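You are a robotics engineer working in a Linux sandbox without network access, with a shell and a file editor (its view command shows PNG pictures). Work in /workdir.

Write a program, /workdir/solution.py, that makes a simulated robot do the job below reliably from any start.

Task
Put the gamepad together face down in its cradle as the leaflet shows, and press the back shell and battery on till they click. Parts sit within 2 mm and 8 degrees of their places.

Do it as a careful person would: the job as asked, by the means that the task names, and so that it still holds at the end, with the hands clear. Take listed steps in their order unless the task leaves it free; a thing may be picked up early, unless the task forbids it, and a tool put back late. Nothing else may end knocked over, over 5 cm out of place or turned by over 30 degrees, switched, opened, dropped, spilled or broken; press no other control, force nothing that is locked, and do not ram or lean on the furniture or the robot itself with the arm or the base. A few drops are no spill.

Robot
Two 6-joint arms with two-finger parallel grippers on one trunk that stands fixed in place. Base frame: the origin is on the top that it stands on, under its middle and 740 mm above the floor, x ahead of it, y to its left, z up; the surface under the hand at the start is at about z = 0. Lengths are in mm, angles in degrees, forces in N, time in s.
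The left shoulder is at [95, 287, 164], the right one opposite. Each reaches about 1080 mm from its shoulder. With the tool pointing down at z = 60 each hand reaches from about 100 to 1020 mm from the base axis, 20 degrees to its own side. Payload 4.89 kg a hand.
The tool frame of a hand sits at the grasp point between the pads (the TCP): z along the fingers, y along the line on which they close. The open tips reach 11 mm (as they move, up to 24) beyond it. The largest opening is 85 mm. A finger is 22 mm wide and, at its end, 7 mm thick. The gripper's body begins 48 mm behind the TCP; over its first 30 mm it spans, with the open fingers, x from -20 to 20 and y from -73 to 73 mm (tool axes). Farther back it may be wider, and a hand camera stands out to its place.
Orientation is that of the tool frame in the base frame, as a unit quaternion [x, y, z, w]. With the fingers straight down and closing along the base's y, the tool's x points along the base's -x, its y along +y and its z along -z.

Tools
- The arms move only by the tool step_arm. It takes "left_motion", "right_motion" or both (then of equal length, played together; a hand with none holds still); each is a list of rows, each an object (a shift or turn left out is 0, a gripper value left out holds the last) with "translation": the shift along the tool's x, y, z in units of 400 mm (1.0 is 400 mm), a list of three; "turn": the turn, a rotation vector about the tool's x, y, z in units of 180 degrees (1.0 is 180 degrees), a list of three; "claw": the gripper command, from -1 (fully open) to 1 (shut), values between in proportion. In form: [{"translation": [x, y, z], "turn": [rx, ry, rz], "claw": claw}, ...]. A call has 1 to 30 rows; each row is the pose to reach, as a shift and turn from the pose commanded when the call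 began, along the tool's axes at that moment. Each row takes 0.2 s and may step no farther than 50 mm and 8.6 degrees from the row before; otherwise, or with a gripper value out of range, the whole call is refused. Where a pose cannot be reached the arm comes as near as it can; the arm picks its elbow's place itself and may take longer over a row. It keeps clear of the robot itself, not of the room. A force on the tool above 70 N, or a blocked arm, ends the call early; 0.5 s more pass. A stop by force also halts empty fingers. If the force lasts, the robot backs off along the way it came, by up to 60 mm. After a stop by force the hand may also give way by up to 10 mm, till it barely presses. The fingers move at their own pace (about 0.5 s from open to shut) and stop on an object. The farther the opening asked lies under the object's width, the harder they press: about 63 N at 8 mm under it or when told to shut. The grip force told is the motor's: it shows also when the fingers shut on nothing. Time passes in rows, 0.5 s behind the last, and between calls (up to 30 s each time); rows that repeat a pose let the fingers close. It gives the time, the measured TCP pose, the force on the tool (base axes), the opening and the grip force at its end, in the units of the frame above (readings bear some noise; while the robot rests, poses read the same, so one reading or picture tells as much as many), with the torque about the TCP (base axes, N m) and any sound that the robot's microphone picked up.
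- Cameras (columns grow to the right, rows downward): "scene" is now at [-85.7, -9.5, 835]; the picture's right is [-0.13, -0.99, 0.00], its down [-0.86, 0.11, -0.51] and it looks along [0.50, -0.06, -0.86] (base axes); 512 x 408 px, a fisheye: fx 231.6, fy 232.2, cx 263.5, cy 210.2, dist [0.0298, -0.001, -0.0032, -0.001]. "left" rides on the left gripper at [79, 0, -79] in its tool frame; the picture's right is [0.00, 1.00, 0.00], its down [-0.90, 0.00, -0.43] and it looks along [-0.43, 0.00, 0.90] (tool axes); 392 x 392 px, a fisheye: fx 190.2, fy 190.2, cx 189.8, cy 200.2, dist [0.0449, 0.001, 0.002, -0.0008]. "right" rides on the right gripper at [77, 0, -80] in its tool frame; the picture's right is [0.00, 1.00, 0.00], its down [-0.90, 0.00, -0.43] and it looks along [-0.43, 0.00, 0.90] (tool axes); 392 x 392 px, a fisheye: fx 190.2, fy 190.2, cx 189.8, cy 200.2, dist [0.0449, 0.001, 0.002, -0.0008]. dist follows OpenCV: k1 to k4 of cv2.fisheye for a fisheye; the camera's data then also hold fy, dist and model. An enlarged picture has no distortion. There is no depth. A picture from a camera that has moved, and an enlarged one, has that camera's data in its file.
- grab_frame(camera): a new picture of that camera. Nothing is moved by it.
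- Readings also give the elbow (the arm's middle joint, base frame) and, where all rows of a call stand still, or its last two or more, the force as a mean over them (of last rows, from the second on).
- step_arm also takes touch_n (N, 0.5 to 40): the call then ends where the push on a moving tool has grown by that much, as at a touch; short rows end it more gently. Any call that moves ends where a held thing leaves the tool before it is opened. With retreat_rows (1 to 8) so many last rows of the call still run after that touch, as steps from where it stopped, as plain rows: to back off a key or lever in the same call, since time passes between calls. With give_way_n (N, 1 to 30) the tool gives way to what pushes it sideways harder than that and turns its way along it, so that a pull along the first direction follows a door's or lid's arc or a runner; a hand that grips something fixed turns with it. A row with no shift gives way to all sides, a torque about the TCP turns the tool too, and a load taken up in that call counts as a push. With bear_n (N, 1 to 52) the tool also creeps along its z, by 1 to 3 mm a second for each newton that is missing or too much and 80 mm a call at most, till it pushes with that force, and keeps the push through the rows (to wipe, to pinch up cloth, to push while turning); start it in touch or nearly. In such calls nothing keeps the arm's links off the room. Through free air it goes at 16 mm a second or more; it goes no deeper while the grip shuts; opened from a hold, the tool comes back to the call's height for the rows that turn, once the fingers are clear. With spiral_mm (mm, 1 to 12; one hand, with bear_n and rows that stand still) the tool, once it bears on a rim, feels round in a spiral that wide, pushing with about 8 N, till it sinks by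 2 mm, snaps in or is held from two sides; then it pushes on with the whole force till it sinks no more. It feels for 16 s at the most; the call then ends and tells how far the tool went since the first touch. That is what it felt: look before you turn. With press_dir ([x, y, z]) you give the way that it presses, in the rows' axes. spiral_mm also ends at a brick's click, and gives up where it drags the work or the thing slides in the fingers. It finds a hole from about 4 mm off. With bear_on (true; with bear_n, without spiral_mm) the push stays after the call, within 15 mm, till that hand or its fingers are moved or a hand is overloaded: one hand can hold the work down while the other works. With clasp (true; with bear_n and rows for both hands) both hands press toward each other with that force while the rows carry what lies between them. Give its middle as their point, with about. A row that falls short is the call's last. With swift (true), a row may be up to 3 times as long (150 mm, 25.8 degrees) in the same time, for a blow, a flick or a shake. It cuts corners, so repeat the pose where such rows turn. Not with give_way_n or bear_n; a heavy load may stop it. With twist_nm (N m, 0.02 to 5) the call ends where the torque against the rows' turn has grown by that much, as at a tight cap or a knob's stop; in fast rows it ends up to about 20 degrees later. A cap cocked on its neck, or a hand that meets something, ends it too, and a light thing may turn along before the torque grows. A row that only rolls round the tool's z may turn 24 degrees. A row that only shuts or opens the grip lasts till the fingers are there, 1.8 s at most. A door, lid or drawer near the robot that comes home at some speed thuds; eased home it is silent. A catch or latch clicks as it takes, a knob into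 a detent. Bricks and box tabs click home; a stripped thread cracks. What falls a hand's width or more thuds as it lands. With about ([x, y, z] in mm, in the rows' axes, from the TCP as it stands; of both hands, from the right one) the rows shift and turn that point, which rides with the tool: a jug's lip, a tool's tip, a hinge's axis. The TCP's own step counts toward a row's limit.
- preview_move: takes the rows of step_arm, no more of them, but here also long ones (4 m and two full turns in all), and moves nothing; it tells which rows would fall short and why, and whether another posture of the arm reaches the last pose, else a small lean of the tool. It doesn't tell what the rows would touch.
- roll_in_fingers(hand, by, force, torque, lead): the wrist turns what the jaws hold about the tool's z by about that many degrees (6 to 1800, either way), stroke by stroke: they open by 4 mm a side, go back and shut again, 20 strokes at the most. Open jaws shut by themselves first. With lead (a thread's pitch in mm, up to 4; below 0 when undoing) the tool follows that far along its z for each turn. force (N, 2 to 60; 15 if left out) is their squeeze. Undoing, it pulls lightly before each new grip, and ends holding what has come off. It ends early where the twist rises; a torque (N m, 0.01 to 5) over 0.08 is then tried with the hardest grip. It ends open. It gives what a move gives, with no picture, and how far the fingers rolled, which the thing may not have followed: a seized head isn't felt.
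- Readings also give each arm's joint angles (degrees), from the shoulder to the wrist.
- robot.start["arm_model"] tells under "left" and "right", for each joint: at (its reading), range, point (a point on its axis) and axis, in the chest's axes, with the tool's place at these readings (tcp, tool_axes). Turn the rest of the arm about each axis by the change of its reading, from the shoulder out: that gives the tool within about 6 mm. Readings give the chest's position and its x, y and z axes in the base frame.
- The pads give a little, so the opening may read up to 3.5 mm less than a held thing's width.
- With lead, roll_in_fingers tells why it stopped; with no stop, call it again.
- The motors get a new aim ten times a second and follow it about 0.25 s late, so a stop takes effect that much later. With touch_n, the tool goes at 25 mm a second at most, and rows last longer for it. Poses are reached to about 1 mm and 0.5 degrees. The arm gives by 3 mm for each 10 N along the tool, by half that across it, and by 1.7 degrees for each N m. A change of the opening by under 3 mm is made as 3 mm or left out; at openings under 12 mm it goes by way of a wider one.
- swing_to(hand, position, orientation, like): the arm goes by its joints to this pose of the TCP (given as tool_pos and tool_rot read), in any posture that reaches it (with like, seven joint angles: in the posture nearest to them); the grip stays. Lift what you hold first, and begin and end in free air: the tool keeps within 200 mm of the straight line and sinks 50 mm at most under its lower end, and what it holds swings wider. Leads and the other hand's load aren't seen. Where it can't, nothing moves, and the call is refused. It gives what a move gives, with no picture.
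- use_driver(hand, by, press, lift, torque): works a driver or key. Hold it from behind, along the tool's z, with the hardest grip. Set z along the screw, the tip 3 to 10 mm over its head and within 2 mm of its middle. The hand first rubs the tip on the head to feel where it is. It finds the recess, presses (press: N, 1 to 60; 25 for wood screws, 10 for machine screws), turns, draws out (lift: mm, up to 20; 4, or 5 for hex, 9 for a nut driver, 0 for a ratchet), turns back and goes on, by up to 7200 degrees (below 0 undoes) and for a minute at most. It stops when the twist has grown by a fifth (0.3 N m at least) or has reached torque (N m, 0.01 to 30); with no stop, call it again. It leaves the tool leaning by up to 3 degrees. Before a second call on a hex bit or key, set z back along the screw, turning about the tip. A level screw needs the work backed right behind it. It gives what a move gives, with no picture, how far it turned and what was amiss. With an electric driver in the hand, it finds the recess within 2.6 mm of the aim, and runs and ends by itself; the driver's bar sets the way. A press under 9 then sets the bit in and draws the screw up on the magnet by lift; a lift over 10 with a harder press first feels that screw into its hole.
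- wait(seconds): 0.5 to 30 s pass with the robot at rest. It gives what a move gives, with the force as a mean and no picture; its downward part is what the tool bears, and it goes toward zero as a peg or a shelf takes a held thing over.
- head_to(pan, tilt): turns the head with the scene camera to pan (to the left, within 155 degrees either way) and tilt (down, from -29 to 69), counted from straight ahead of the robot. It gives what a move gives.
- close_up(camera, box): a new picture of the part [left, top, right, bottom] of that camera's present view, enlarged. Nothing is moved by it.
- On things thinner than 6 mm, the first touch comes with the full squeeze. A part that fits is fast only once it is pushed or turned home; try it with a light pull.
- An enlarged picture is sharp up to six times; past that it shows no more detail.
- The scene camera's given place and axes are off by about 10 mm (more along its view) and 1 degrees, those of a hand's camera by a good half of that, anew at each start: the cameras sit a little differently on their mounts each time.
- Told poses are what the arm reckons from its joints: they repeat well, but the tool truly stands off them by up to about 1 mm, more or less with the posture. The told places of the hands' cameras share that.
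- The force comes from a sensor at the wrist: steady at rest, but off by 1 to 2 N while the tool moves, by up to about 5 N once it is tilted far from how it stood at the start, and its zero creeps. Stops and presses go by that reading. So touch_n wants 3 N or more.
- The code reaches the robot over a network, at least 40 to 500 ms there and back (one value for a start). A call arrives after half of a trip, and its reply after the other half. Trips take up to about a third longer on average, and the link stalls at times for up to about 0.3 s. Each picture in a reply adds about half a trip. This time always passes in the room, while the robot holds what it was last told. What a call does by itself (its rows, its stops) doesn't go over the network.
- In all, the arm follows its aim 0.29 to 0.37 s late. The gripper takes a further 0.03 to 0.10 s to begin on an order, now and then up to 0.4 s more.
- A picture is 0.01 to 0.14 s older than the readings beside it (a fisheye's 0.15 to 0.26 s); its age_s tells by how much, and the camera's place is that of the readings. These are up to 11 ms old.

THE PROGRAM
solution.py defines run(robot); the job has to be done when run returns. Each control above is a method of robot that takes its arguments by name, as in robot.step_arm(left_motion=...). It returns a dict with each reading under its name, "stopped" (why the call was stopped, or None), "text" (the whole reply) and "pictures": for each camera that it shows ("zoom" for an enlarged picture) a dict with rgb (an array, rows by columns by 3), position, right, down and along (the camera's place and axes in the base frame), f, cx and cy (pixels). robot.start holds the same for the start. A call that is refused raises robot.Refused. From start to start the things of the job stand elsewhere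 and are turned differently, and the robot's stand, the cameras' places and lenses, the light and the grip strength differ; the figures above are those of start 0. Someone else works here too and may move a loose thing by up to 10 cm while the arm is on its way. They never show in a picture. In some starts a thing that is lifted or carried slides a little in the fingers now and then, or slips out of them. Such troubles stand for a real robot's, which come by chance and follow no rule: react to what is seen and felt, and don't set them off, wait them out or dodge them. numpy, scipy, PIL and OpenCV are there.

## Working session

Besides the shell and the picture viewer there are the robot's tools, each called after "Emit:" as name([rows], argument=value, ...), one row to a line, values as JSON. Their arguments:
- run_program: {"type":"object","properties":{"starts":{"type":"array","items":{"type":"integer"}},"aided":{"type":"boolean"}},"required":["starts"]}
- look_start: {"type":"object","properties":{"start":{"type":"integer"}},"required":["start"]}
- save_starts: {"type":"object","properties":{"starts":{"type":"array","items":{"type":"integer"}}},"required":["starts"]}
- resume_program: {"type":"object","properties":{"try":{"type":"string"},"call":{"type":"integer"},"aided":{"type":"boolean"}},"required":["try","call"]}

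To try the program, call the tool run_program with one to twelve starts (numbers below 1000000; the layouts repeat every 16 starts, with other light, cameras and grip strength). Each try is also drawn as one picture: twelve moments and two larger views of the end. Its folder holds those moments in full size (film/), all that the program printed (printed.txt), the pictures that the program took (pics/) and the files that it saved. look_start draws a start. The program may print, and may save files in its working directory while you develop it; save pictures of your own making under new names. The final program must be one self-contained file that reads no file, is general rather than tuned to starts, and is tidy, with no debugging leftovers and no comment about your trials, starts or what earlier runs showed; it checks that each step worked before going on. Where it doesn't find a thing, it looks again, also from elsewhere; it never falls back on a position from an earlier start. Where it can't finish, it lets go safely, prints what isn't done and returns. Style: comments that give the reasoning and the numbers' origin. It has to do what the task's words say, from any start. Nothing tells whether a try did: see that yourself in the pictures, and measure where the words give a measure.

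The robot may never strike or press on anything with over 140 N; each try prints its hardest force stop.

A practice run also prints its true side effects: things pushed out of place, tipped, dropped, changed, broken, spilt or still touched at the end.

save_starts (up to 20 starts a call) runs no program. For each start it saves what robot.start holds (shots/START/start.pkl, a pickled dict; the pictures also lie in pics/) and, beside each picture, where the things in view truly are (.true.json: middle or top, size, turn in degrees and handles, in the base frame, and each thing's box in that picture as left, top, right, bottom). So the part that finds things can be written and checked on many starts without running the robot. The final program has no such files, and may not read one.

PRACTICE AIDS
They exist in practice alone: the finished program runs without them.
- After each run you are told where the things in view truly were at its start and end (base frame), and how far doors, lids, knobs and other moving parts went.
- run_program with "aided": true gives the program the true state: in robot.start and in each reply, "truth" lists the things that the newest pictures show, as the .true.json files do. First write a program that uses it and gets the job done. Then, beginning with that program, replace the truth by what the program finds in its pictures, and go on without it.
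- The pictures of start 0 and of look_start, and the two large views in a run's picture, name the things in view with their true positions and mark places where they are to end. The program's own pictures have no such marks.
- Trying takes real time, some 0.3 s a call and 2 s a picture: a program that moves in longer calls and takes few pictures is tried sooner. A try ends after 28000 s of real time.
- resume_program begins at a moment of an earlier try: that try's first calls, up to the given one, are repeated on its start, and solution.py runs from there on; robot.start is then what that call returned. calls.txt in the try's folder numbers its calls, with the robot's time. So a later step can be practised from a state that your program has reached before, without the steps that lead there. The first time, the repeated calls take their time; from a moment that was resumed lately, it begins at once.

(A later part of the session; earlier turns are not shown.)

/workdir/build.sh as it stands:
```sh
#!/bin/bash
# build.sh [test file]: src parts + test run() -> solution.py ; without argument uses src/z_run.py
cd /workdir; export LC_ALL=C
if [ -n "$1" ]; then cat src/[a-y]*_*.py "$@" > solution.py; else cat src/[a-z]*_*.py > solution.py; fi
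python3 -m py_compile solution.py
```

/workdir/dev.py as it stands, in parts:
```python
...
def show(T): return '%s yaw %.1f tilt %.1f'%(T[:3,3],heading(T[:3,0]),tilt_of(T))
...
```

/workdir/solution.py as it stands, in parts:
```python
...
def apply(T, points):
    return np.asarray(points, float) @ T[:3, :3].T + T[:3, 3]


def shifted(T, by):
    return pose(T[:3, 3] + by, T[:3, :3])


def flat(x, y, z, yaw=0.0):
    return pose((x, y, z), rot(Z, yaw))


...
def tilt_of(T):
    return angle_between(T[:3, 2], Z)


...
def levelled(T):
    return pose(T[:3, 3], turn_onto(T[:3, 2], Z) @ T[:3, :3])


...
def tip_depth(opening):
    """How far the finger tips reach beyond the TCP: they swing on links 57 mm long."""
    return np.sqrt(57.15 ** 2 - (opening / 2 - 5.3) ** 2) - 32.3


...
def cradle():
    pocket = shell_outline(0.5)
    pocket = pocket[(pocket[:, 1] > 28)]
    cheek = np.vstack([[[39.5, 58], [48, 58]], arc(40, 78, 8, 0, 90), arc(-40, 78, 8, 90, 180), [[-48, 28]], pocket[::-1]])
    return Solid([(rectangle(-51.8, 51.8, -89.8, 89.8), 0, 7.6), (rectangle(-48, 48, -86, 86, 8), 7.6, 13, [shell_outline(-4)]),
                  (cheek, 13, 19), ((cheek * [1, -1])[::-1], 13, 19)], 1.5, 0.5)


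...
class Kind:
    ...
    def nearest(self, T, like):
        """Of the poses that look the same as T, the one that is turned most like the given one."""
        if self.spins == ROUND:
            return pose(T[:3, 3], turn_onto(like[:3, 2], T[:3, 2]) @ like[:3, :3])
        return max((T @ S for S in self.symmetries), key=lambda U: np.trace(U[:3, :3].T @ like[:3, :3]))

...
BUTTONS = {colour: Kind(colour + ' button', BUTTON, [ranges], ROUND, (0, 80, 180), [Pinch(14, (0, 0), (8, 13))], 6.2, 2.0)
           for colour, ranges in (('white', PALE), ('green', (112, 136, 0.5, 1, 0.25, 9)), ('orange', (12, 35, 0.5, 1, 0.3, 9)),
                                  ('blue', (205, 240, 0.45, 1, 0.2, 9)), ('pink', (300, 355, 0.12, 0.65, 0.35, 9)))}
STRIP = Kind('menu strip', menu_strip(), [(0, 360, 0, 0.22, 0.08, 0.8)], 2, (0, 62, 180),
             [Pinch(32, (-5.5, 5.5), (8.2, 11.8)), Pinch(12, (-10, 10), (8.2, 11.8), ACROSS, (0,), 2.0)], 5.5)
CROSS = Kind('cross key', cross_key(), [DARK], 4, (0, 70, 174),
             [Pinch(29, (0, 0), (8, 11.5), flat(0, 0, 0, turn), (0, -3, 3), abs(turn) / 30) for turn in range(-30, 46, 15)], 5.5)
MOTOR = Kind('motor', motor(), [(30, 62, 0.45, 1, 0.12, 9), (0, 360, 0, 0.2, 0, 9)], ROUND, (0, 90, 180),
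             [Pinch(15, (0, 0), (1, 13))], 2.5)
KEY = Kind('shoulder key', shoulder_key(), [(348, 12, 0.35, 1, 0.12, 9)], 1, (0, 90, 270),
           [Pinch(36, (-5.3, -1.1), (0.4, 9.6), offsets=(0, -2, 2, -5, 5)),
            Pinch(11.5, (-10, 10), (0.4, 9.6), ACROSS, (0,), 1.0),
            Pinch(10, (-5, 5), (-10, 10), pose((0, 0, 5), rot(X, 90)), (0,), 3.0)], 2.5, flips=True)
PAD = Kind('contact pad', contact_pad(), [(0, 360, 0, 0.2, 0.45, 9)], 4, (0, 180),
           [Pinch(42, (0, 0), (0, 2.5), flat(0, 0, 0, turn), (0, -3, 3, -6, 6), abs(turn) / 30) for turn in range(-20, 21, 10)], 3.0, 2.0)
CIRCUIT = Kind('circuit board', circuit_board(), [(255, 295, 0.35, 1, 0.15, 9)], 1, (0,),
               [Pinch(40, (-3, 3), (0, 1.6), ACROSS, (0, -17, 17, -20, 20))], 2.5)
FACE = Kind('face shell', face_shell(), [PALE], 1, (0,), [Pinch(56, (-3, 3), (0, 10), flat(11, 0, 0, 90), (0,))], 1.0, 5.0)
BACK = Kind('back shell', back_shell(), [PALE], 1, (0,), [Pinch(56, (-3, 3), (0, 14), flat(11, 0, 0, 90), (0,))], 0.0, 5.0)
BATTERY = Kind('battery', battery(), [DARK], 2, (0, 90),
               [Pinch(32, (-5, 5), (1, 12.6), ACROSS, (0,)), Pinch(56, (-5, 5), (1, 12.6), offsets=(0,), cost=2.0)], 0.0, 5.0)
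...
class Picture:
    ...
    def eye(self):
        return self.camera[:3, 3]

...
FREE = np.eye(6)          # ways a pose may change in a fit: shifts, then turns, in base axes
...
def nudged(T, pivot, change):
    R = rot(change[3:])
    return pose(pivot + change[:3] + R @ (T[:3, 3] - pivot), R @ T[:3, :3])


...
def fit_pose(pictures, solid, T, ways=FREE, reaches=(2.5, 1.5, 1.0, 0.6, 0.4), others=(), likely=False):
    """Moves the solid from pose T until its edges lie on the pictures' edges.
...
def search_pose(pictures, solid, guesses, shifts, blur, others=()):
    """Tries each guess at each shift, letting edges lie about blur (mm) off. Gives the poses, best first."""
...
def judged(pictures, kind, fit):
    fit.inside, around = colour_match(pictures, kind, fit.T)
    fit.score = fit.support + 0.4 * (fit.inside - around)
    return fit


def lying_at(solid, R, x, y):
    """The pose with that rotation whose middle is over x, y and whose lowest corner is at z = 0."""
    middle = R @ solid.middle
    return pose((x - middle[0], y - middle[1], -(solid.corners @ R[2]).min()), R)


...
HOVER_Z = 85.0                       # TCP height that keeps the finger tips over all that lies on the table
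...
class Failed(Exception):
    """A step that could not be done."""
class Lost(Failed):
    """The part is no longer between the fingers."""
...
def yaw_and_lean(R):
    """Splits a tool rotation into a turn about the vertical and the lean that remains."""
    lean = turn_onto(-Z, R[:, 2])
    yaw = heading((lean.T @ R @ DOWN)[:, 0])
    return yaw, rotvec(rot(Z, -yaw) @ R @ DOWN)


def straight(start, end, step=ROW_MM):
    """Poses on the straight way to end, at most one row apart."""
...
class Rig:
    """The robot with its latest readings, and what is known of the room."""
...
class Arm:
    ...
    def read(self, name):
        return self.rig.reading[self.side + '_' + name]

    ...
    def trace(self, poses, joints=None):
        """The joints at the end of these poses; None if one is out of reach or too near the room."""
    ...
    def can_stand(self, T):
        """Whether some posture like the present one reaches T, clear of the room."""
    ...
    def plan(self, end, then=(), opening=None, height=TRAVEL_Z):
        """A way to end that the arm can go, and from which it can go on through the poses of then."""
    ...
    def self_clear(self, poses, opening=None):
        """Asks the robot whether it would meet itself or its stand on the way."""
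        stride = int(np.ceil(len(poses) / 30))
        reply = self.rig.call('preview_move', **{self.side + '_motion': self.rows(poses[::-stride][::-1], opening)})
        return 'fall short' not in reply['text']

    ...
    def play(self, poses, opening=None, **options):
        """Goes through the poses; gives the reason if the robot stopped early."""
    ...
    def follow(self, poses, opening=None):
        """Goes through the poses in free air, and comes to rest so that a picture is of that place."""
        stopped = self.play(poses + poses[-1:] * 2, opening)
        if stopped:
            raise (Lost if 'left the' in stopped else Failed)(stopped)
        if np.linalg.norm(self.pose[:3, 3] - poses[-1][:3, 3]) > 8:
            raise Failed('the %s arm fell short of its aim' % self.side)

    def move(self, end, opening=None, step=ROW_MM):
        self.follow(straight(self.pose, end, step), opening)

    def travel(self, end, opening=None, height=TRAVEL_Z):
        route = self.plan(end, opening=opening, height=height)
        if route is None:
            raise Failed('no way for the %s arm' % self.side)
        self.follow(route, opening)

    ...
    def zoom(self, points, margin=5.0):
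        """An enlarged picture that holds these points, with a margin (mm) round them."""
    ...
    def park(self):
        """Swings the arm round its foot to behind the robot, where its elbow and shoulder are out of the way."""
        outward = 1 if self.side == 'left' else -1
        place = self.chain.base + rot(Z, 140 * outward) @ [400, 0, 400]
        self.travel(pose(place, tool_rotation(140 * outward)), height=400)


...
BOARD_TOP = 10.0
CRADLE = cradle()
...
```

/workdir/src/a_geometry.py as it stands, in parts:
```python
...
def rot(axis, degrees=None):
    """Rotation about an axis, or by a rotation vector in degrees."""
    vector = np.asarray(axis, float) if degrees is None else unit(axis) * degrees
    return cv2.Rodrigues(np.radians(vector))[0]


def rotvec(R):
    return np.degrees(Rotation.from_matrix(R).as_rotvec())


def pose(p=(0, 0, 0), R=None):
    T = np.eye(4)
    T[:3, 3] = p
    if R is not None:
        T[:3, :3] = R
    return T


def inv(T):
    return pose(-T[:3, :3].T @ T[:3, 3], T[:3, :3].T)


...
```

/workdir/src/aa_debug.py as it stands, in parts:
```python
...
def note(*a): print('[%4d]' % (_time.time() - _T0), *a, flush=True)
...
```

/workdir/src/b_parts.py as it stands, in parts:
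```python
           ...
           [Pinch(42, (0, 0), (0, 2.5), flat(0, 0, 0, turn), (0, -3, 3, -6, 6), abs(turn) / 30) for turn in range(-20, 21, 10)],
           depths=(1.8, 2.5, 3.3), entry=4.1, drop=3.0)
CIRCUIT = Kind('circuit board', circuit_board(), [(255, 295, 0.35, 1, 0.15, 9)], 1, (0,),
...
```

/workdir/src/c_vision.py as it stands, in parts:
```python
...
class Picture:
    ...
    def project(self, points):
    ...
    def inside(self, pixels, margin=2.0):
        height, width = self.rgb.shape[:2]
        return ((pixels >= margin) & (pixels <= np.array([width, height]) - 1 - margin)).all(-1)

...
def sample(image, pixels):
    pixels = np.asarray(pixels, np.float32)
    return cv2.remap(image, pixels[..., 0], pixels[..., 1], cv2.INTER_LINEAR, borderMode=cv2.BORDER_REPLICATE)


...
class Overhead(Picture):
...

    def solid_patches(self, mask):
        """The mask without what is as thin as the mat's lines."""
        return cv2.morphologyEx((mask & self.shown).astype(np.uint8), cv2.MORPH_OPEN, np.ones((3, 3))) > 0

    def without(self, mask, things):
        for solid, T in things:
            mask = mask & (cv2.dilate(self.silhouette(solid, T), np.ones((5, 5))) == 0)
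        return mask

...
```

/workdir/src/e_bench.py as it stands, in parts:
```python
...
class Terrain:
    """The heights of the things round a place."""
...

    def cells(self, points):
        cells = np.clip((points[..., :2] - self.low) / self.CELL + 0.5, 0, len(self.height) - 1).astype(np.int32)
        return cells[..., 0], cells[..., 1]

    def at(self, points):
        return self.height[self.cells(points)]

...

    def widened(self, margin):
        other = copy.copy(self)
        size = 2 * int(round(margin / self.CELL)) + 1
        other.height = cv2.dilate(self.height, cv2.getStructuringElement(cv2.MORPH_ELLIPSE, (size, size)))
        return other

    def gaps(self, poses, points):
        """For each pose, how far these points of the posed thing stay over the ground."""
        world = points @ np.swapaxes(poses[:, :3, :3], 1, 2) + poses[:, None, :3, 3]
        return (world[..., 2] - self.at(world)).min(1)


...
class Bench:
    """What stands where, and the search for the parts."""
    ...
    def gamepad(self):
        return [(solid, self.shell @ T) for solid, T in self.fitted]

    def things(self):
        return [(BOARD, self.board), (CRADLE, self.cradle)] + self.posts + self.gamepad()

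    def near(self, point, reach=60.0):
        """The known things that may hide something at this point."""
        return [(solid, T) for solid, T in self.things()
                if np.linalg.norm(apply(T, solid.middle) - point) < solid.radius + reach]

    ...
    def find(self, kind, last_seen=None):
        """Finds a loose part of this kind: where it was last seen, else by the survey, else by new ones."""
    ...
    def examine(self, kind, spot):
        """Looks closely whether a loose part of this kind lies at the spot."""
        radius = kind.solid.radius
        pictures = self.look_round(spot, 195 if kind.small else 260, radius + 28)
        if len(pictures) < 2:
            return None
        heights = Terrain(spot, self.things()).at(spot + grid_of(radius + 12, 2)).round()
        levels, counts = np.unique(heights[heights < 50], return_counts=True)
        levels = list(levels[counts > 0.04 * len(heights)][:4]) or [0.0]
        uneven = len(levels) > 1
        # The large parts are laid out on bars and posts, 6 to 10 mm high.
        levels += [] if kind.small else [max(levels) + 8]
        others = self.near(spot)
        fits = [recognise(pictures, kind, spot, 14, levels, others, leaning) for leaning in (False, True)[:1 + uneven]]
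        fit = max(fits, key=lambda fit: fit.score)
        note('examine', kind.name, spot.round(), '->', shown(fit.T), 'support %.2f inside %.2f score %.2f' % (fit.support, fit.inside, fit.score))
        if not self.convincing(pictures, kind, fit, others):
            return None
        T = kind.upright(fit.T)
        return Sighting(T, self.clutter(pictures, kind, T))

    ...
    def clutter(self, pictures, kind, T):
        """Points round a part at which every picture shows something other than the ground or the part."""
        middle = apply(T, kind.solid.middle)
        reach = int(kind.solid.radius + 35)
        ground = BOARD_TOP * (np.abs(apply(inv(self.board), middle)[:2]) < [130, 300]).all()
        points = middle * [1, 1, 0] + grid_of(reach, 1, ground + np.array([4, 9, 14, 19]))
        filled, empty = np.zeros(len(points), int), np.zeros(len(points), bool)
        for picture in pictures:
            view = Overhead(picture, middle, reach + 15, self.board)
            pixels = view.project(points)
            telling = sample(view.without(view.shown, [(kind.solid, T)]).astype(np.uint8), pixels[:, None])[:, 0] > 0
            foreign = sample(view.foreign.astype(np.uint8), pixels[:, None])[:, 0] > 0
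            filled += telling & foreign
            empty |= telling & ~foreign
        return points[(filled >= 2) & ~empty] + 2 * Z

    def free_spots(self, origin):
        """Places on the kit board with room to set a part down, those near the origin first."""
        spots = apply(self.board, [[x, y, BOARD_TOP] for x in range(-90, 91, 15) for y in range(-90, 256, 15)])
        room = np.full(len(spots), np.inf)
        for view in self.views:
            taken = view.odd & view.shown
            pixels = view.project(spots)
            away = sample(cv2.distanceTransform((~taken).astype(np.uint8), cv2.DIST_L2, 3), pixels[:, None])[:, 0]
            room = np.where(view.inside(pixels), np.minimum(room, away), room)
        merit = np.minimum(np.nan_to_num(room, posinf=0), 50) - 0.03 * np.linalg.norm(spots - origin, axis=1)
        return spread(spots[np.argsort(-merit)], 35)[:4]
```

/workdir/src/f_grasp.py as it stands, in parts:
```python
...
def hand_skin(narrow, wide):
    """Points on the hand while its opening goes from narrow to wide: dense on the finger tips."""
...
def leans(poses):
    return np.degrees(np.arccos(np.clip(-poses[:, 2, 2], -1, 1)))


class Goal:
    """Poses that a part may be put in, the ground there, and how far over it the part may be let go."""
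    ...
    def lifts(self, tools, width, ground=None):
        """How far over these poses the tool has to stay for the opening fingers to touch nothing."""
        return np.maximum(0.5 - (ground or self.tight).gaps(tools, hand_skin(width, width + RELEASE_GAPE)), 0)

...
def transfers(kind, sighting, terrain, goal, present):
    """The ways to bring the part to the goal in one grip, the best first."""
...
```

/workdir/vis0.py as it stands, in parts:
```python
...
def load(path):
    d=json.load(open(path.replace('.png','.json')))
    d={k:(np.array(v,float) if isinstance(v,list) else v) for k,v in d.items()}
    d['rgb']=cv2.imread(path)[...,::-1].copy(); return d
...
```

```bash
cd /workdir && sed -i 's/entry=4.1, drop=3.0/entry=4.1, drop=4.2/' src/b_parts.py && cat > t14.py <<'EOF'
from dev import *
for k in range(16):
    s=pickle.load(open('shots/%d/start.pkl'%k,'rb')); d=s['pictures']['right']
    T=pose(s['right_tool_pos'],Rotation.from_quat(s['right_tool_rot']).as_matrix())
    C=pose(d['position'],np.stack([d['right'],d['down'],d['along']],1)); M=inv(T)@C
    print(k,M[:3,3],rotvec((rot(Y,-25.5)@rot(Z,90)).T@M[:3,:3]),d['f'],d['cx'],d['cy'],s['chest position'],np.array(s['chest axes'])[0])
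print(s.keys())
EOF
python3 t14.py; head -30 runs/012_start2/calls.txt | cut -c1-250
```

```text
0 [ 75.2    1.45 -79.  ] [ 0.07 -0.07  0.01] 190.2 189.8 200.2 [0.0, -0.1, 164.0] [1. 0. 0.]
1 [ 77.   -1.9 -79.2] [ 0.04  0.07 -0.08] 190.2 189.8 200.2 [-0.0, 0.1, 163.9] [1. 0. 0.]
2 [ 78.9   -0.34 -79.2 ] [ 0.05 -0.04  0.05] 190.2 189.8 200.2 [0.1, 0.0, 164.2] [1. 0. 0.]
3 [ 75.08   0.06 -79.4 ] [0.09 0.05 0.03] 190.2 189.8 200.2 [0.0, 0.2, 164.0] [1. 0. 0.]
4 [ 75.1   -0.06 -79.5 ] [-0.06  0.02  0.04] 190.2 189.8 200.2 [-0.1, -0.1, 164.0] [1. 0. 0.]
5 [ 78.3  -0.3 -79.5] [-0.01 -0.   -0.06] 190.2 189.8 200.2 [-0.1, 0.1, 164.0] [1. 0. 0.]
6 [ 76.    1.8 -78.9] [ 0.03  0.01 -0.07] 190.2 189.8 200.2 [-0.1, -0.1, 164.0] [1. 0. 0.]
7 [ 77.86  -1.46 -79.14] [-0.01  0.02  0.02] 190.2 189.8 200.2 [0.1, 0.1, 164.0] [1. 0. 0.]
8 [ 75.4   -0.65 -79.2 ] [-0.07 -0.04  0.04] 190.2 189.8 200.2 [-0.0, 0.1, 163.9] [1. 0. 0.]
9 [ 78.2  -0.4 -79.4] [ 0.02  0.04 -0.01] 190.2 189.8 200.2 [0.1, 0.0, 164.1] [1. 0. 0.]
10 [ 78.   -1.4 -79.3] [ 0.01 -0.03 -0.05] 190.2 189.8 200.2 [0.2, -0.0, 164.0] [1. 0. 0.]
11 [ 75.94   0.76 -79.35] [ 0.05 -0.04 -0.06] 190.2 189.8 200.2 [-0.1, 0.1, 163.9] [1. 0. 0.]
12 [ 78.6    1.14 -79.3 ] [-0.06  0.03 -0.07] 190.2 189.8 200.2 [-0.1, 0.0, 164.0] [1. 0. 0.]
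13 [ 76.6   1.4 -79.6] [ 0.03 -0.04 -0.03] 190.2 189.8 200.2 [-0.1, 0.2, 164.0] [1. 0. 0.]
14 [ 78.8  -0.9 -79.2] [-0.02  0.   -0.09] 190.2 189.8 200.2 [-0.1, 0.0, 163.9] [1. 0. 0.]
15 [ 78.7   0.4 -79.4] [-0.13 -0.03  0.05] 190.2 189.8 200.2 [0.1, -0.0, 163.9] [1. 0. 0.]
dict_keys(['stopped', 'text', 't', 'left_tool_pos', 'left_tool_rot', 'left_force', 'left_ft_torque', 'left_grip_width', 'left_grip_force', 'left_joint angles', 'left_elbow', 'right_tool_pos', 'right_tool_rot', 'right_force', 'right_ft_torque', 'right_grip_width', 'right_grip_force', 'right_joint angles', 'right_elbow', 'chest position', 'chest axes', 'head pan, tilt', 'pictures', 'arm_model'])
1 3.9 s step_arm
2 6.5 s step_arm
3 6.5 s close_up
4 6.7 s close_up
5 10.4 s step_arm
6 10.4 s close_up
7 10.5 s close_up
8 11.8 s step_arm
9 11.9 s close_up
10 11.9 s close_up
11 13.2 s step_arm
12 13.3 s close_up
13 13.4 s close_up
```

```bash
cd /workdir && cat > src/g_work.py <<'EOF'


# ---------------------------------------------------------------------------
# Taking parts and putting them in
# ---------------------------------------------------------------------------

CARRY_Z = 100.0      # TCP height at which a held part clears the gamepad by 15 mm
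TOUCH_N = 3.0        # the least touch that the wrist's sensor tells from its own wander
GIVE = np.array([0.15, 0.15, 0.3])   # how far the arm gives, in mm for each newton along the tool's axes


def doubt(R, shifts, turns):
    """Ways for a fit, each as long as the pose is likely to be off along or about these axes."""
    ways = np.zeros((6, 6))
    ways[:3, :3], ways[3:, 3:] = R * shifts, R * turns
    return ways


def turn_between(A, B):
    return np.linalg.norm(rotvec(A[:3, :3] @ B[:3, :3].T))


class Held:
    """A part between the fingers, with its pose in the tool's frame."""

    def __init__(self, kind, T, width):
        self.kind, self.T, self.width = kind, T, width


class Fitter:
    def __init__(self, rig):
        self.rig, self.arm = rig, rig.right
        self.bench = Bench(rig)
        self.held = None
        self.last_seen = None

    # Taking

    def choose(self, kind, sighting, goal):
        """The best transfer that the arm can do, the route to its start and the pose at its end; else None."""
        arm, refused = self.arm, []
        terrain = Terrain(sighting.T[:3, 3], self.bench.things())
        for transfer in transfers(kind, sighting, terrain, goal, arm.pose):
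            if any(turn_between(transfer.take, T) < 14 for T in refused + self.shunned):
                continue
            put = next((T for T in transfer.puts[:12] if arm.can_stand(T)), None)
            if put is None:
                continue
            take = transfer.take
            route = arm.can_stand(take) and arm.plan(take @ pose(-STANDOFF * Z), [take, shifted(take, 40 * Z)],
                                                     transfer.grasp.width + PICK_GAPE, HOVER_Z)
            if route:
                note('chose cost %.1f w %d lean %.0f/%.0f yaw %.0f/%.0f refused %d' % (transfer.cost, transfer.grasp.width, leans(take[None])[0], leans(put[None])[0], yaw_and_lean(take[:3, :3])[0], yaw_and_lean(put[:3, :3])[0], len(refused)), apply(inv(take) @ sighting.T, kind.solid.middle).round(1))
                return transfer, route, put
            refused.append(take)
            if len(refused) > 60:
                break
        return None

    def step_aside(self, terrain, width):
        """A pose near the present one, equally turned, from which the camera sees the part from another angle."""
        here = self.arm.pose
        for shift in ((-50, 40, -10), (-50, -40, -10), (-65, 0, -10), (0, 60, -10), (0, -60, -10), (-40, 40, -35), (-40, -40, -35)):
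            T = here @ pose(shift)
            if terrain.gaps(T[None], hand_skin(width, width + PICK_GAPE))[0] > 22 and self.arm.trace(straight(here, T)) is not None:
                if self.arm.self_clear([T]):
                    return T
        return None

    def look_again(self, kind, sighting, width):
        """The part's pose as the hand now sees it.

        The arm's own error changes with its posture, so two pictures are taken with the hand turned as it
        will grip. The last is taken just before the hand goes in, in case someone has moved the part.
        """
        arm, T = self.arm, sighting.T
        corners, here = apply(T, kind.solid.corners), arm.pose
        aside = self.step_aside(Terrain(T[:3, 3], self.bench.things()).widened(10), width)
        pictures = []
        for place in ([] if aside is None else [aside, here]):
            arm.move(place)
            pictures.append(arm.zoom(corners, 10))
        pictures = pictures or [arm.zoom(corners, 10)]
        others = self.bench.near(T[:3, 3])
        fit = fit_pose(pictures, kind.solid, T, doubt(np.eye(3), 1.5, 3.0), others=others, likely=True)
        last = judged(pictures[-1:], kind, fit_pose(pictures[-1:], kind.solid, fit.T, FREE[:, :0], others=others))
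        note('again', len(pictures), (fit.T[:3, 3] - T[:3, 3]).round(2), 'turn %.1f tilt %.1f support %.2f last %.2f/%.2f' % (turn_between(fit.T, T), tilt_of(fit.T), fit.support, last.support, last.inside))
        if last.support < 0.17:
            raise Failed('the %s is no longer where it was seen' % kind.name)
        # A small part's tilt is measured to a degree or two: one that shows no more lies flat.
        return levelled(fit.T) if kind.small and tilt_of(fit.T) < 3 else fit.T

    def take(self, kind, sighting, transfer, route):
        arm, width = self.arm, transfer.grasp.width
        arm.follow(route, width + PICK_GAPE)
        T = self.look_again(kind, sighting, width)
        take = T @ inv(sighting.T) @ transfer.take
        above = take @ pose(Z * (apply(inv(take) @ T, kind.solid.corners)[:, 2].min() - tip_depth(width) - 3))
        stopped = arm.play(straight(arm.pose, above, 4) + straight(above, take, 1.5) + [take], touch_n=TOUCH_N + 1)
        off = (inv(take) @ arm.pose)[:3, 3]
        note('down', off.round(2), '%.2f' % turn_between(take, arm.pose), arm.force, stopped)
        if off[2] < -1.2:
            self.shunned.append(transfer.take)
            raise Failed('the fingers met something beside the %s' % kind.name)
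        arm.play([arm.pose] * 2, width - kind.squeeze)
        self.held = Held(kind, inv(arm.pose) @ T, width)
        note('closed', arm.opening, arm.read('grip_force'), arm.force)
        self.check_hold()
        clear = shifted(arm.pose, 12 * Z)
        arm.follow(straight(arm.pose, clear, 4) + straight(clear, shifted(clear, 28 * Z), 14))
        self.check_hold()

    def check_hold(self):
        # The pads give, so the opening may read up to 3.5 mm under the part's width.
        if self.arm.read('grip_force') < 4 or not -4 < self.arm.opening - self.held.width < 2:
            raise Lost('the %s is not held as meant' % self.held.kind.name)

    def carry(self, end):
        try:
            self.arm.travel(end, height=CARRY_Z)
        finally:
            self.last_seen = apply(self.arm.pose @ self.held.T, self.held.kind.solid.middle) * [1, 1, 0] + 15 * Z
        self.check_hold()

    # Putting in

    def see_held(self, pictures, height_known=False):
        """Measures how the part sits in the fingers, and gives its pose.

        One camera hardly tells a shift along the fingers from one toward itself, so the first is
        taken to be as at the grip, unless the picture shows that the part has slid.
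        """
        held, tool = self.held, self.arm.pose
        expected = tool @ held.T
        fit = fit_pose(pictures, held.kind.solid, expected, doubt(tool[:3, :3], (1.0, 0.5, 0.2), (1.0, 2.0, 1.0)), likely=True)
        middle = held.kind.solid.middle
        if not height_known and (fit.support < 0.25 or np.linalg.norm(apply(fit.T, middle) - apply(expected, middle)) > 1.0):
            guesses = [tool @ nudged(held.T, apply(held.T, middle), np.r_[0, 0, 0, 0, pitch, 0]) for pitch in range(-24, 25, 6)]
            slides = np.array([[x, 0, z] for x in (-2, 0, 2) for z in range(-2, 9)]) @ tool[:3, :3].T
            ways = doubt(tool[:3, :3], (1.0, 0.5, 3.0), (1.0, 6.0, 1.0))
            starts = [expected] + [rough.T for rough in search_pose(pictures, held.kind.solid, guesses, slides, 1.0)[:2]]
            fit = max((fit_pose(pictures, held.kind.solid, T, ways, likely=True) for T in starts), key=lambda fit: fit.support)
        note('held', (tool[:3, :3].T @ (apply(fit.T, middle) - apply(expected, middle))).round(2), (tool[:3, :3].T @ rotvec(fit.T[:3, :3] @ expected[:3, :3].T)).round(1), 'support %.2f' % fit.support)
        if fit.support < 0.15:
            raise Lost('the %s does not show between the fingers' % held.kind.name)
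        held.T = inv(tool) @ fit.T
        return fit.T

    def see_gamepad(self, pictures, hiding=()):
        """Measures the pose of what is in the cradle, by the shell that lies on top; at first by the cradle."""
        bench = self.bench
        shells = [(solid, T) for solid, T in bench.gamepad() if solid in (FACE.solid, BACK.solid)]
        solid, T = shells[-1] if shells else (CRADLE, bench.shell @ flat(0, 0, -13))
        others = [thing for thing in bench.gamepad() if thing[0] is not solid] + list(hiding) + [(CRADLE, bench.cradle)] * bool(shells)
        fit = fit_pose(pictures, solid, T, doubt(np.eye(3), 1.0, (0.3, 0.3, 0.5)), (2.0, 1.4, 1.0, 0.6, 0.4), others, likely=True)
        note('gamepad', (fit.T[:3, 3] - T[:3, 3]).round(2), rotvec(fit.T[:3, :3]).round(2), 'support %.2f' % fit.support)
        if fit.support < 0.12:
            raise Failed('the gamepad does not show in the cradle')
        bench.shell = fit.T @ inv(T) @ bench.shell

    def see_both(self, seat, height_known=False):
        """Pictures of the held part over its seat; gives the tool's pose that seats it."""
        arm, kind = self.arm, self.held.kind
        corners = np.vstack([apply(T, kind.solid.corners) for T in (arm.pose @ self.held.T, self.bench.shell @ seat)])
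        pictures = [arm.zoom(apply(self.bench.shell, FACE.solid.corners), 12), arm.zoom(corners, 8)]
        part = self.see_held(pictures[1:], height_known)
        self.see_gamepad(pictures, [(kind.solid, part)])
        return kind.nearest(self.bench.shell @ seat, part) @ inv(self.held.T)

    def lower(self, seated, start, end, step=0.8):
        """Goes to start (mm over the seat) and feels its way down to end. Gives the height that it reached."""
        arm = self.arm
        over = shifted(seated, Z * max(start, arm.pose[2, 3] - seated[2, 3]))
        begin, finish = shifted(seated, Z * start), shifted(seated, Z * end)
        rest = arm.force
        arm.follow(straight(arm.pose, over) + straight(over, begin, 8))
        note('begin', (arm.pose[:3, 3] - begin[:3, 3]).round(2), '%.2f' % turn_between(begin, arm.pose), arm.force)
        rest = arm.force
        stopped = arm.play(straight(begin, finish, step) + [finish], touch_n=TOUCH_N)
        push = arm.force - rest
        height = arm.pose[2, 3] - seated[2, 3]
        note('lower to %.1f:' % end, (arm.pose[:3, 3] - seated[:3, 3]).round(2), push.round(1), stopped)
        self.check_hold()
        return height, push

    def put_in(self, seat, put, goal):
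        arm, kind = self.arm, self.held.kind
        hover = max(24.0, kind.entry + 20) + (0 if kind.small else 10)
        self.carry(shifted(kind.nearest(self.bench.shell @ seat, put @ self.held.T) @ inv(self.held.T), hover * Z))
        seated = self.see_both(seat)
        for attempt in range(4):
            lift = Goal([seated], Terrain(seated[:3, 3], self.bench.things()), kind.drop).lifts(seated[None], self.held.width)[0]
            # Where the fingers have room, the part is put right down on its seat.
            height, push = self.lower(seated, max(kind.entry, lift) + 2.5, lift if lift > 0.3 else -1.0)
            if height < max(min(lift + 1.0, kind.drop + 0.5), min(kind.drop, kind.entry - 2)):
                break
            arm.move(shifted(arm.pose, 3 * Z))
            seated = self.see_both(seat, True)
        else:
            raise Failed('the %s does not go in' % kind.name)
        self.let_go(RELEASE_GAPE, 30 * Z)

    def let_go(self, gape, away):
        arm = self.arm
        arm.play([arm.pose] * 2, self.held.width + gape)
        self.last_seen = apply(arm.pose @ self.held.T, self.held.kind.solid.middle)
        self.held = None
        clear = shifted(arm.pose, away * 0.4)
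        arm.follow(straight(arm.pose, clear, 4) + straight(clear, shifted(arm.pose, away), 10))

    def offset_from_seat(self, kind, seat):
        """Looks at the part in its seat; gives its pose in the seat's frame, or None if it does not show there."""
        arm, bench = self.arm, self.bench
        corners = apply(bench.shell @ seat, kind.solid.corners)
        pictures = [arm.zoom(apply(bench.shell, FACE.solid.corners), 12), arm.zoom(corners, 10)]
        if kind not in (FACE, BACK):
            self.see_gamepad(pictures, [(kind.solid, bench.shell @ seat)])
        others = bench.gamepad() + [(CRADLE, bench.cradle)]
        fit = fit_pose(pictures[1:], kind.solid, bench.shell @ seat, doubt(np.eye(3), (0.5, 0.5, 2.0), 2.0), others=others, likely=True)
        off = inv(bench.shell @ seat) @ fit.T
        note('CHECK', kind.name, off[:3, 3].round(2), rotvec(off[:3, :3]).round(1), 'support %.2f' % fit.support)
        return off if fit.support > 0.15 else None

    # Parts that lie on their side

    def turn_over(self, kind, sighting):
        """Sets the part down in the open, upright if one grip allows it, else on its side."""
        bench, arm = self.bench, self.arm
        for spot in bench.free_spots(sighting.T[:3, 3]):
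            terrain = Terrain(spot, bench.things())
            for roll in (0, 80, 90) if tilt_of(sighting.T) > 110 else (0,):
                poses = [lying_at(kind.solid, rot(Z, yaw) @ rot(Y, side * roll), spot, BOARD_TOP) @ S
                         for yaw in range(0, 360, 30) for side in ((1, -1) if roll else (1,))
                         for S in kind.symmetries[:1] + kind.symmetries[kind.spins:]]
                goal = Goal(poses, terrain, 0.0)
                goal.tight = goal.roomy = terrain.widened(4.0).lifted(1.5)
                choice = self.choose(kind, sighting, goal)
                if choice:
                    transfer, route, put = choice
                    self.take(kind, sighting, transfer, route)
                    self.set_down(put)
                    return
        raise Failed('there is no way to grip the %s' % kind.name)

    def set_down(self, put):
        arm, kind = self.arm, self.held.kind
        self.carry(shifted(put, 30 * Z))
        part = self.see_held([arm.zoom(apply(arm.pose @ self.held.T, kind.solid.corners), 10)])
        down = shifted(arm.pose, Z * (BOARD_TOP - apply(part, kind.solid.corners)[:, 2].min()))
        self.lower(down, 5.0, -2.5)
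        self.let_go(PICK_GAPE, -30 * arm.pose[:3, 2] + 15 * Z)

    def fit(self, kind, seat):
        """Brings a part of this kind into its seat (in the face shell's frame), trying again after mishaps."""
        bench = self.bench
        self.last_seen, self.shunned = None, []
        for attempt in range(6):
            try:
                sighting = bench.find(kind, self.last_seen)
                self.last_seen = apply(sighting.T, kind.solid.middle)
                place = bench.shell @ seat
                goal = Goal([place @ S for S in kind.symmetries], Terrain(place[:3, 3], bench.things()), kind.drop)
                choice = tilt_of(sighting.T) < 40 and self.choose(kind, sighting, goal)
                if not choice:
                    self.turn_over(kind, sighting)
                    continue
                transfer, route, put = choice
                self.take(kind, sighting, transfer, route)
                self.put_in(seat, put, goal)
                off = self.offset_from_seat(kind, seat)
                bench.fitted.append((kind.solid, seat))
                return
            except Failed as trouble:
                note('TROUBLE', trouble)
                raise
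        raise Failed('the %s could not be put in' % kind.name)
EOF
cat > t_run.py <<'EOF'


STEPS = [(FACE, flat(0, 0, 0)),
         (BUTTONS['green'], flat(6, 60.5, -2.6)), (BUTTONS['white'], flat(18, 0, -2.6)),
         (BUTTONS['orange'], flat(18.5, 48, -2.6)), (BUTTONS['blue'], flat(6, 35.5, -2.6)), (BUTTONS['pink'], flat(-6.5, 48, -2.6)),
         (STRIP, flat(-3, 0, -2.5)), (CROSS, flat(6, -48, -2.6)),
         (MOTOR, flat(-26.3, 52.8, 2.5)), (MOTOR, flat(-26.3, -52.8, 2.5)), (KEY, flat(37, 39.75, 2.5)), (KEY, flat(37, -39.75, 2.5)),
         (PAD, flat(6, 48, 10.4)), (PAD, flat(6, -48, 10.4)), (CIRCUIT, flat(8, 0, 15)),
         (BACK, flat(0, 0, 10.2)), (BATTERY, flat(12, 0, 24.2))]


def run(robot):
    np.set_printoptions(suppress=True)
    rig = Rig(robot)
    rig.left.park()
    fitter = Fitter(rig)
    for kind, seat in STEPS[:4]:
        note('=====', kind.name, 't', rig.reading['t'])
        fitter.fit(kind, seat)
EOF
python3 - <<'EOF'
s=open('/workdir/src/e_bench.py').read()
s=s.replace('''    def widened(self, margin):
        other = copy.copy(self)
        size = 2 * int(round(margin / self.CELL)) + 1
        other.height = cv2.dilate(self.height, cv2.getStructuringElement(cv2.MORPH_ELLIPSE, (size, size)))
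''','''    def widened(self, margin, higher=0.0):
        other = copy.copy(self)
        size = 2 * int(round(margin / self.CELL)) + 1
        other.height = cv2.dilate(self.height, cv2.getStructuringElement(cv2.MORPH_ELLIPSE, (size, size))) + higher
''')
open('/workdir/src/e_bench.py','w').write(s)
s=open('/workdir/src/g_work.py').read()
s=s.replace("terrain.widened(4.0).lifted(1.5)","terrain.widened(4.0, 1.5)")
open('/workdir/src/g_work.py','w').write(s)
EOF
./build.sh t_run.py; head -8 solution.py; grep -n "^import time" solution.py
```

```text
import copy
import functools
import itertools

import cv2
import numpy as np
from scipy.optimize import least_squares
from scipy.spatial.transform import Rotation
221:import time as _time
```

Emit:
run_program(starts=[0])

```text
start 0: the program crashed; ended at 75 s after 73 calls; force stops 0; side effects: none; picture: runs/013_start0/film.png
truly, at the start (base frame, mm): gamepad face shell middle [390.0, 195.0, 26.0], turned -90.0 degrees; cross key middle [113.0, -76.0, 6.0], turned -121.0 degrees; orange gamepad button middle [143.0, 59.0, 6.0], turned -53.0 degrees; blue gamepad button middle [137.0, 135.0, 6.0], turned 45.0 degrees; menu key strip middle [275.0, 256.0, 16.0], turned 61.0 degrees; shoulder key middle [216.0, 168.0, 15.0], turned 82.0 degrees; shoulder key middle [350.0, 310.0, 6.0], turned -176.0 degrees; small vibration motor middle [258.0, 160.0, 19.0], turned 19.0 degrees; small vibration motor middle [159.0, 98.0, 9.0], turned -62.0 degrees; rubber contact pad middle [228.0, -145.0, 21.0], turned -90.0 degrees; rubber contact pad middle [228.0, -210.0, 21.0], turned -90.0 degrees; gamepad circuit board middle [300.0, -210.0, 23.0], turned -90.0 degrees; gamepad back shell middle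 [395.0, -210.0, 19.0], turned -90.0 degrees; clip-on battery middle [431.0, -19.0, 17.0], turned -115.0 degrees; gamepad leaflet middle [587.0, -78.0, 133.0], turned -89.0 degrees; fuses case middle [667.0, 342.0, 32.0], turned -92.0 degrees
truly, at the end (base frame, mm): gamepad face shell middle [390.0, 195.0, 26.0], turned -90.0 degrees; cross key middle [113.0, -76.0, 6.0], turned -121.0 degrees; orange gamepad button middle [143.0, 59.0, 6.0], turned -53.0 degrees; green gamepad button middle [108.0, 172.0, 6.0], turned -124.0 degrees; pink gamepad button middle [60.0, 126.0, 6.0], turned 168.0 degrees; blue gamepad button middle [137.0, 135.0, 6.0], turned 45.0 degrees; white gamepad button middle [68.0, 77.0, 6.0], turned 161.0 degrees; menu key strip middle [275.0, 256.0, 16.0], turned 61.0 degrees; shoulder key middle [216.0, 168.0, 15.0], turned 82.0 degrees; shoulder key middle [350.0, 310.0, 6.0], turned -176.0 degrees; small vibration motor middle [258.0, 160.0, 19.0], turned 19.0 degrees; small vibration motor middle [159.0, 98.0, 9.0], turned -62.0 degrees; rubber contact pad middle [228.0, -145.0, 21.0], turned -90.0 degrees; rubber contact pad middle [228.0, -210.0, 21.0], turned -90.0 degrees; gamepad circuit board middle [300.0, -210.0, 23.0], turned -90.0 degrees; gamepad back shell middle [395.0, -210.0, 19.0], turned -90.0 degrees
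[  24] ===== face shell t 32.5
[  87] examine face shell [390. 193.  25.] -> [389.06, 194.97, 16.67] y0.1 t0.3 support 0.39 inside 0.82 score 0.68
Traceback (most recent call last):
  File "solution.py", line 1793, in run
    fitter.fit(kind, seat)
    ~~~~~~~~~~^^^^^^^^^^^^
  File "solution.py", line 1757, in fit
    sighting = bench.find(kind, self.last_seen)
  File "solution.py", line 1311, in find
    sighting, tries = self.examine(kind, spot), tries - 1
                      ~~~~~~~~~~~~^^^^^^^^^^^^
  File "solution.py", line 1348, in examine
    return Sighting(T, self.clutter(pictures, kind, T))
                       ~~~~~~~~~~~~^^^^^^^^^^^^^^^^^^^
  File "solution.py", line 1373, in clutter
    telling = sample(view.without(view.shown, [(kind.solid, T)]).astype(np.uint8), pixels[:, None])[:, 0] > 0
              ~~~~~~^^^^^^^^^^^^^^^^^^^^^^^^^^^^^^^^^^^^^^^^^^^^^^^^^^^^^^^^^^^^^^^^^^^^^^^^^^^^^^^
  File "solution.py", line 512, in sample
    return cv2.remap(image, pixels[..., 0], pixels[..., 1], cv2.INTER_LINEAR, borderMode=cv2.BORDER_REPLICATE)
           ~~~~~~~~~^^^^^^^^^^^^^^^^^^^^^^^^^^^^^^^^^^^^^^^^^^^^^^^^^^^^^^^^^^^^^^^^^^^^^^^^^^^^^^^^^^^^^^^^^^
cv2.error: OpenCV(4.12.0) /io/opencv/modules/imgproc/src/imgwarp.cpp:1713: error: (-215:Assertion failed) dst.cols < SHRT_MAX && dst.rows < SHRT_MAX && src.cols < SHRT_MAX && src.rows < SHRT_MAX in function 'remap'
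```

```bash
cd /workdir && python3 - <<'EOF'
s=open('/workdir/src/e_bench.py').read()
s=s.replace('''            pixels = view.project(points)
            telling = sample(view.without(view.shown, [(kind.solid, T)]).astype(np.uint8), pixels[:, None])[:, 0] > 0
            foreign = sample(view.foreign.astype(np.uint8), pixels[:, None])[:, 0] > 0
''','''            cells = view.cells(points)
            telling, foreign = view.without(view.shown, [(kind.solid, T)])[cells], view.foreign[cells]
''')
s=s.replace('''            taken = view.odd & view.shown
            pixels = view.project(spots)
            away = sample(cv2.distanceTransform((~taken).astype(np.uint8), cv2.DIST_L2, 3), pixels[:, None])[:, 0]
            room = np.where(view.inside(pixels), np.minimum(room, away), room)
''','''            taken = view.without(view.odd, self.vacated)
            away = cv2.distanceTransform((~taken).astype(np.uint8), cv2.DIST_L2, 3)[view.cells(spots)]
            room = np.where(view.inside(view.project(spots)), np.minimum(room, away), room)
''')
open('/workdir/src/e_bench.py','w').write(s)
s=open('/workdir/src/c_vision.py').read()
s=s.replace('''    def solid_patches(self''','''    def cells(self, points):
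        """The rows and columns at which these points show."""
        cells = np.clip(self.project(points) + 0.5, 0, len(self.rgb) - 1).astype(int)
        return cells[:, 1], cells[:, 0]

    def solid_patches(self''')
open('/workdir/src/c_vision.py','w').write(s)
EOF
./build.sh t_run.py
```

```text
(no output)
```

Emit:
run_program(starts=[0])

```text
start 0: the program crashed; ended at 160 s after 126 calls; force stops 0; side effects: gp button1 is still touched; picture: runs/014_start0/film.png
truly, at the start (base frame, mm): gamepad face shell middle [390.0, 195.0, 26.0], turned -90.0 degrees; cross key middle [113.0, -76.0, 6.0], turned -121.0 degrees; orange gamepad button middle [143.0, 59.0, 6.0], turned -53.0 degrees; blue gamepad button middle [137.0, 135.0, 6.0], turned 45.0 degrees; menu key strip middle [275.0, 256.0, 16.0], turned 61.0 degrees; shoulder key middle [216.0, 168.0, 15.0], turned 82.0 degrees; shoulder key middle [350.0, 310.0, 6.0], turned -176.0 degrees; small vibration motor middle [258.0, 160.0, 19.0], turned 19.0 degrees; small vibration motor middle [159.0, 98.0, 9.0], turned -62.0 degrees; rubber contact pad middle [228.0, -145.0, 21.0], turned -90.0 degrees; rubber contact pad middle [228.0, -210.0, 21.0], turned -90.0 degrees; gamepad circuit board middle [300.0, -210.0, 23.0], turned -90.0 degrees; gamepad back shell middle [395.0, -210.0, 19.0], turned -90.0 degrees; clip-on battery middle [431.0, -19.0, 17.0], turned -115.0 degrees; gamepad leaflet middle [587.0, -78.0, 133.0], turned -89.0 degrees; fuses case middle [667.0, 342.0, 32.0], turned -92.0 degrees
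truly, at the end (base frame, mm): gamepad face shell middle [255.0, -10.0, 33.0], turned -90.0 degrees; cross key middle [113.0, -76.0, 6.0], turned -121.0 degrees; orange gamepad button middle [143.0, 59.0, 6.0], turned -53.0 degrees; green gamepad button middle [108.0, 172.0, 7.0], turned -125.0 degrees; pink gamepad button middle [60.0, 126.0, 6.0], turned 168.0 degrees; blue gamepad button middle [137.0, 135.0, 6.0], turned 45.0 degrees; white gamepad button middle [68.0, 77.0, 6.0], turned 161.0 degrees; menu key strip middle [275.0, 256.0, 16.0], turned 61.0 degrees; shoulder key middle [216.0, 168.0, 15.0], turned 82.0 degrees; shoulder key middle [350.0, 310.0, 6.0], turned -176.0 degrees; small vibration motor middle [258.0, 160.0, 19.0], turned 19.0 degrees; small vibration motor middle [159.0, 98.0, 9.0], turned -62.0 degrees; rubber contact pad middle [228.0, -145.0, 21.0], turned -90.0 degrees; rubber contact pad middle [228.0, -210.0, 21.0], turned -90.0 degrees; gamepad back shell middle [395.0, -210.0, 19.0], turned -90.0 degrees; clip-on battery middle [431.0, -19.0, 17.0], turned -115.0 degrees
 far along as the tool got
[ 124] held [-0.04  0.25 -0.1 ] [-0.3 -0.1 -0.1] support 0.43
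[ 124] gamepad [-0.13 -0.02  0.37] [-0.09 -0.    0.03] support 0.56
[ 125] begin [0.64 0.27 0.43] 0.40 [ 0.  -0.3 -1. ]
[ 128] lower to -1.0: [-0.36  0.07  6.13] [0.5 0.2 1.3] stopped in row 6 (right hand): the force on the tool changed by as much as was asked; the commanded pose now lies on the row's line, as far along as the tool got
[ 130] held [ 0.04 -0.02  0.09] [-0.2  0.1 -0. ] support 0.43
[ 130] gamepad [ 0.12 -0.03 -0.29] [-0.19 -0.03  0.01] support 0.62
[ 132] begin [ 0.29 -0.28  0.7 ] 0.23 [-0.2 -0.4 -1.2]
[ 134] lower to -1.0: [-0.21  0.72  6.3 ] [0.6 0.4 1.5] stopped in row 5 (right hand): the force on the tool changed by as much as was asked; the commanded pose now lies on the row's line, as far along as the tool got
[ 137] held [-0.13 -0.21 -0.11] [ 0.  -0.1 -0. ] support 0.42
[ 137] gamepad [0.06 0.18 0.34] [-0.23 -0.05  0.04] support 0.57
[ 138] begin [-0.36 -0.29  0.58] 0.16 [-0.2  0.2 -0.9]
[ 142] lower to -1.0: [ 0.24 -0.19  0.28] [ 0.3 -0.5  1.2] stopped in row 13 (right hand): the force on the tool changed by as much as was asked; the commanded pose now lies on the row's line, as far along as the tool got
[ 147] CHECK face shell [ 0.01 -0.28  0.13] [ 0.  -0.1 -0.1] support 0.47
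[ 147] ===== green button t 137.3
[ 156] examine green button [108. 172.   6.] -> [107.49, 171.94, 0.8] y-0.2 t0.4 support 0.36 inside 0.87 score 0.70
[ 159] chose cost 7.3 w 14 lean 8/8 yaw 150/-165 refused 0 [-3.1  0.  28.3]
[ 163] again 2 [-0.23 -0.27  0.71] turn 0.6 tilt 0.3 support 0.50 last 0.45/0.98
[ 165] down [-0.29 -0.5   0.09] 0.29 [-0.2 -0.1 -0.2] None
[ 167] closed 12.1 0.2 [0.2 0.4 1.8]
[ 167] TROUBLE the green button is not held as meant
Traceback (most recent call last):
  File "solution.py", line 1796, in run
    fitter.fit(kind, seat)
    ~~~~~~~~~~^^^^^^^^^^^^
  File "solution.py", line 1769, in fit
    self.take(kind, sighting, transfer, route)
    ~~~~~~~~~^^^^^^^^^^^^^^^^^^^^^^^^^^^^^^^^^
  File "solution.py", line 1609, in take
    self.check_hold()
    ~~~~~~~~~~~~~~~^^
  File "solution.py", line 1617, in check_hold
    raise Lost('the %s is not held as meant' % self.held.kind.name)
<run_path>.Lost: the green button is not held as meant
```

```bash
cd /workdir && head -12 runs/014_start0/printed.txt; ls runs/014_start0/pics/*.png | tail -22 | xargs -n1 basename | tr '\n' ' '; tail -50 runs/014_start0/calls.txt | tr '\n' ';'
```

```text
[  26] ===== face shell t 32.5
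[  88] examine face shell [390. 193.  25.] -> [389.49, 194.87, 16.61] y-0.0 t0.4 support 0.41 inside 0.83 score 0.70
[  99] chose cost 1.5 w 56 lean 0/0 yaw 90/90 refused 0 [ 0.  11.  13.4]
[ 105] again 2 [0.12 0.24 0.28] turn 0.4 tilt 0.8 support 0.44 last 0.46/0.68
[ 108] down [-0.5   0.2  -0.11] 0.35 [-0.3  0.1 -0.2] None
[ 110] closed 56.1 24.5 [ 0.  -0.1  0.3]
[ 116] held [-0.15  0.42  0.12] [-0.8 -0.2  0. ] support 0.43
[ 116] gamepad [ 0.07  0.58 -0.52] [0.08 0.03 0.11] support 0.54
[ 119] begin [ 0.65 -0.38 -0.32] 0.56 [ 0.1 -0.5 -0.5]
[ 121] lower to -1.0: [-0.35  0.32  6.08] [-0.1  0.3  0.8] stopped in row 7 (right hand): the force on the tool changed by as much as was asked; the commanded pose now lies on the row's line, as far along as the tool got
[ 124] held [-0.04  0.25 -0.1 ] [-0.3 -0.1 -0.1] support 0.43
[ 124] gamepad [-0.13 -0.02  0.37] [-0.09 -0.    0.03] support 0.56
057_zoom.png 073_zoom.png 077_zoom.png 081_zoom.png 084_zoom.png 091_zoom.png 093_zoom.png 101_zoom.png 102_zoom.png 106_zoom.png 107_zoom.png 112_zoom.png 113_zoom.png 118_zoom.png 119_zoom.png 125_zoom.png 126_zoom.png 129_zoom.png 133_zoom.png 136_zoom.png 142_zoom.png 144_zoom.png 77 100.0 s step_arm;78 100.0 s close_up;79 101.5 s step_arm;80 101.6 s close_up;81 106.7 s step_arm;82 107.9 s step_arm;83 110.0 s step_arm;84 110.1 s preview_move;85 113.0 s step_arm;86 113.1 s close_up;87 113.2 s close_up;88 115.4 s step_arm;89 117.4 s step_arm;90 118.7 s step_arm;91 118.7 s close_up;92 118.9 s close_up;93 120.5 s step_arm;94 122.3 s step_arm;95 123.6 s step_arm;96 123.7 s close_up;97 123.8 s close_up;98 125.4 s step_arm;99 127.1 s step_arm;100 128.4 s step_arm;101 128.5 s close_up;102 128.6 s close_up;103 130.2 s step_arm;104 133.3 s step_arm;105 135.0 s step_arm;106 137.3 s step_arm;107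 137.3 s close_up;108 137.4 s close_up;109 138.4 s preview_move;110 141.5 s step_arm;111 141.6 s close_up;112 141.7 s preview_move;113 143.4 s step_arm;114 143.5 s close_up;115 143.7 s preview_move;116 146.5 s step_arm;117 146.6 s close_up;118 149.3 s preview_move;119 151.2 s step_arm;120 151.4 s preview_move;121 152.8 s step_arm;122 152.9 s close_up;123 154.4 s step_arm;124 154.5 s close_up;125 158.3 s step_arm;126 160.3 s step_arm;
```

```bash
cd /workdir && cat > t_x.py <<'EOF'

def run(robot):
    np.set_printoptions(suppress=True,precision=2)
    robot.start['arm_model']
    rig=Rig.__new__(Rig); rig.robot=robot; rig.reading=robot.start; rig.wall_y=-640
    def rd(r): return pose(r['right_tool_pos'],Rotation.from_quat(r['right_tool_rot']).as_matrix())
    def step(rows,**k):
        return robot.step_arm(right_motion=rows,**k)
    for w in (11.5,10,6):
        r=step([{'claw':1-w/42.5}]*2); print(w,r['t'],r['right_grip_width'],r['right_grip_force'],r['right_force'])
        for k in range(2):
            r=robot.wait(seconds=0.7); print('   ',r['t'],r['right_grip_width'],r['right_grip_force'])
        if w!=6: step([{'claw':1-20/42.5}]*2)
    print(r['text'])
    robot.close_up(camera='right',box=[150,120,230,200])
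    r=step([{'claw':1-20/42.5}]*2)
    r=step([{'translation':[0,0,-k*20/400]} for k in range(1,6)])
    T0=rd(r); cmd=np.zeros(3)
    print('moves')
    for d in [(0,0,0),(0,0,0),(.3,0,0),(.3,0,0),(.3,0,0),(.3,0,0),(-.3,0,0),(-.3,0,0),(-.3,0,0),(-.3,0,0),(0,.3,0),(0,.3,0),(0,.3,0),(0,.3,0),(0,-.3,0),(0,-.3,0),(0,-.3,0),(0,-.3,0),
              (0,0,2),(0,0,2),(0,0,2),(0,0,2),(0,0,-2),(0,0,-2),(0,0,-2),(0,0,-2),(5,0,0),(-5,0,0),(5,0,0),(-5,0,0),(0,5,0),(0,-5,0),(0,5,0),(0,-5,0),(0,0,15),(0,0,-15),(0,0,15),(0,0,-15)]:
        r=step([{'translation':list(np.array(d)/400)}]*3); cmd=cmd+d
        E=inv(T0)@rd(r); print(d,E[:3,3]-cmd,rotvec(E[:3,:3]),r['right_joint angles'])
EOF
./build.sh t_x.py; sed -i "/robot.start\['arm_model'\]/d" solution.py
```

```text
(no output)
```

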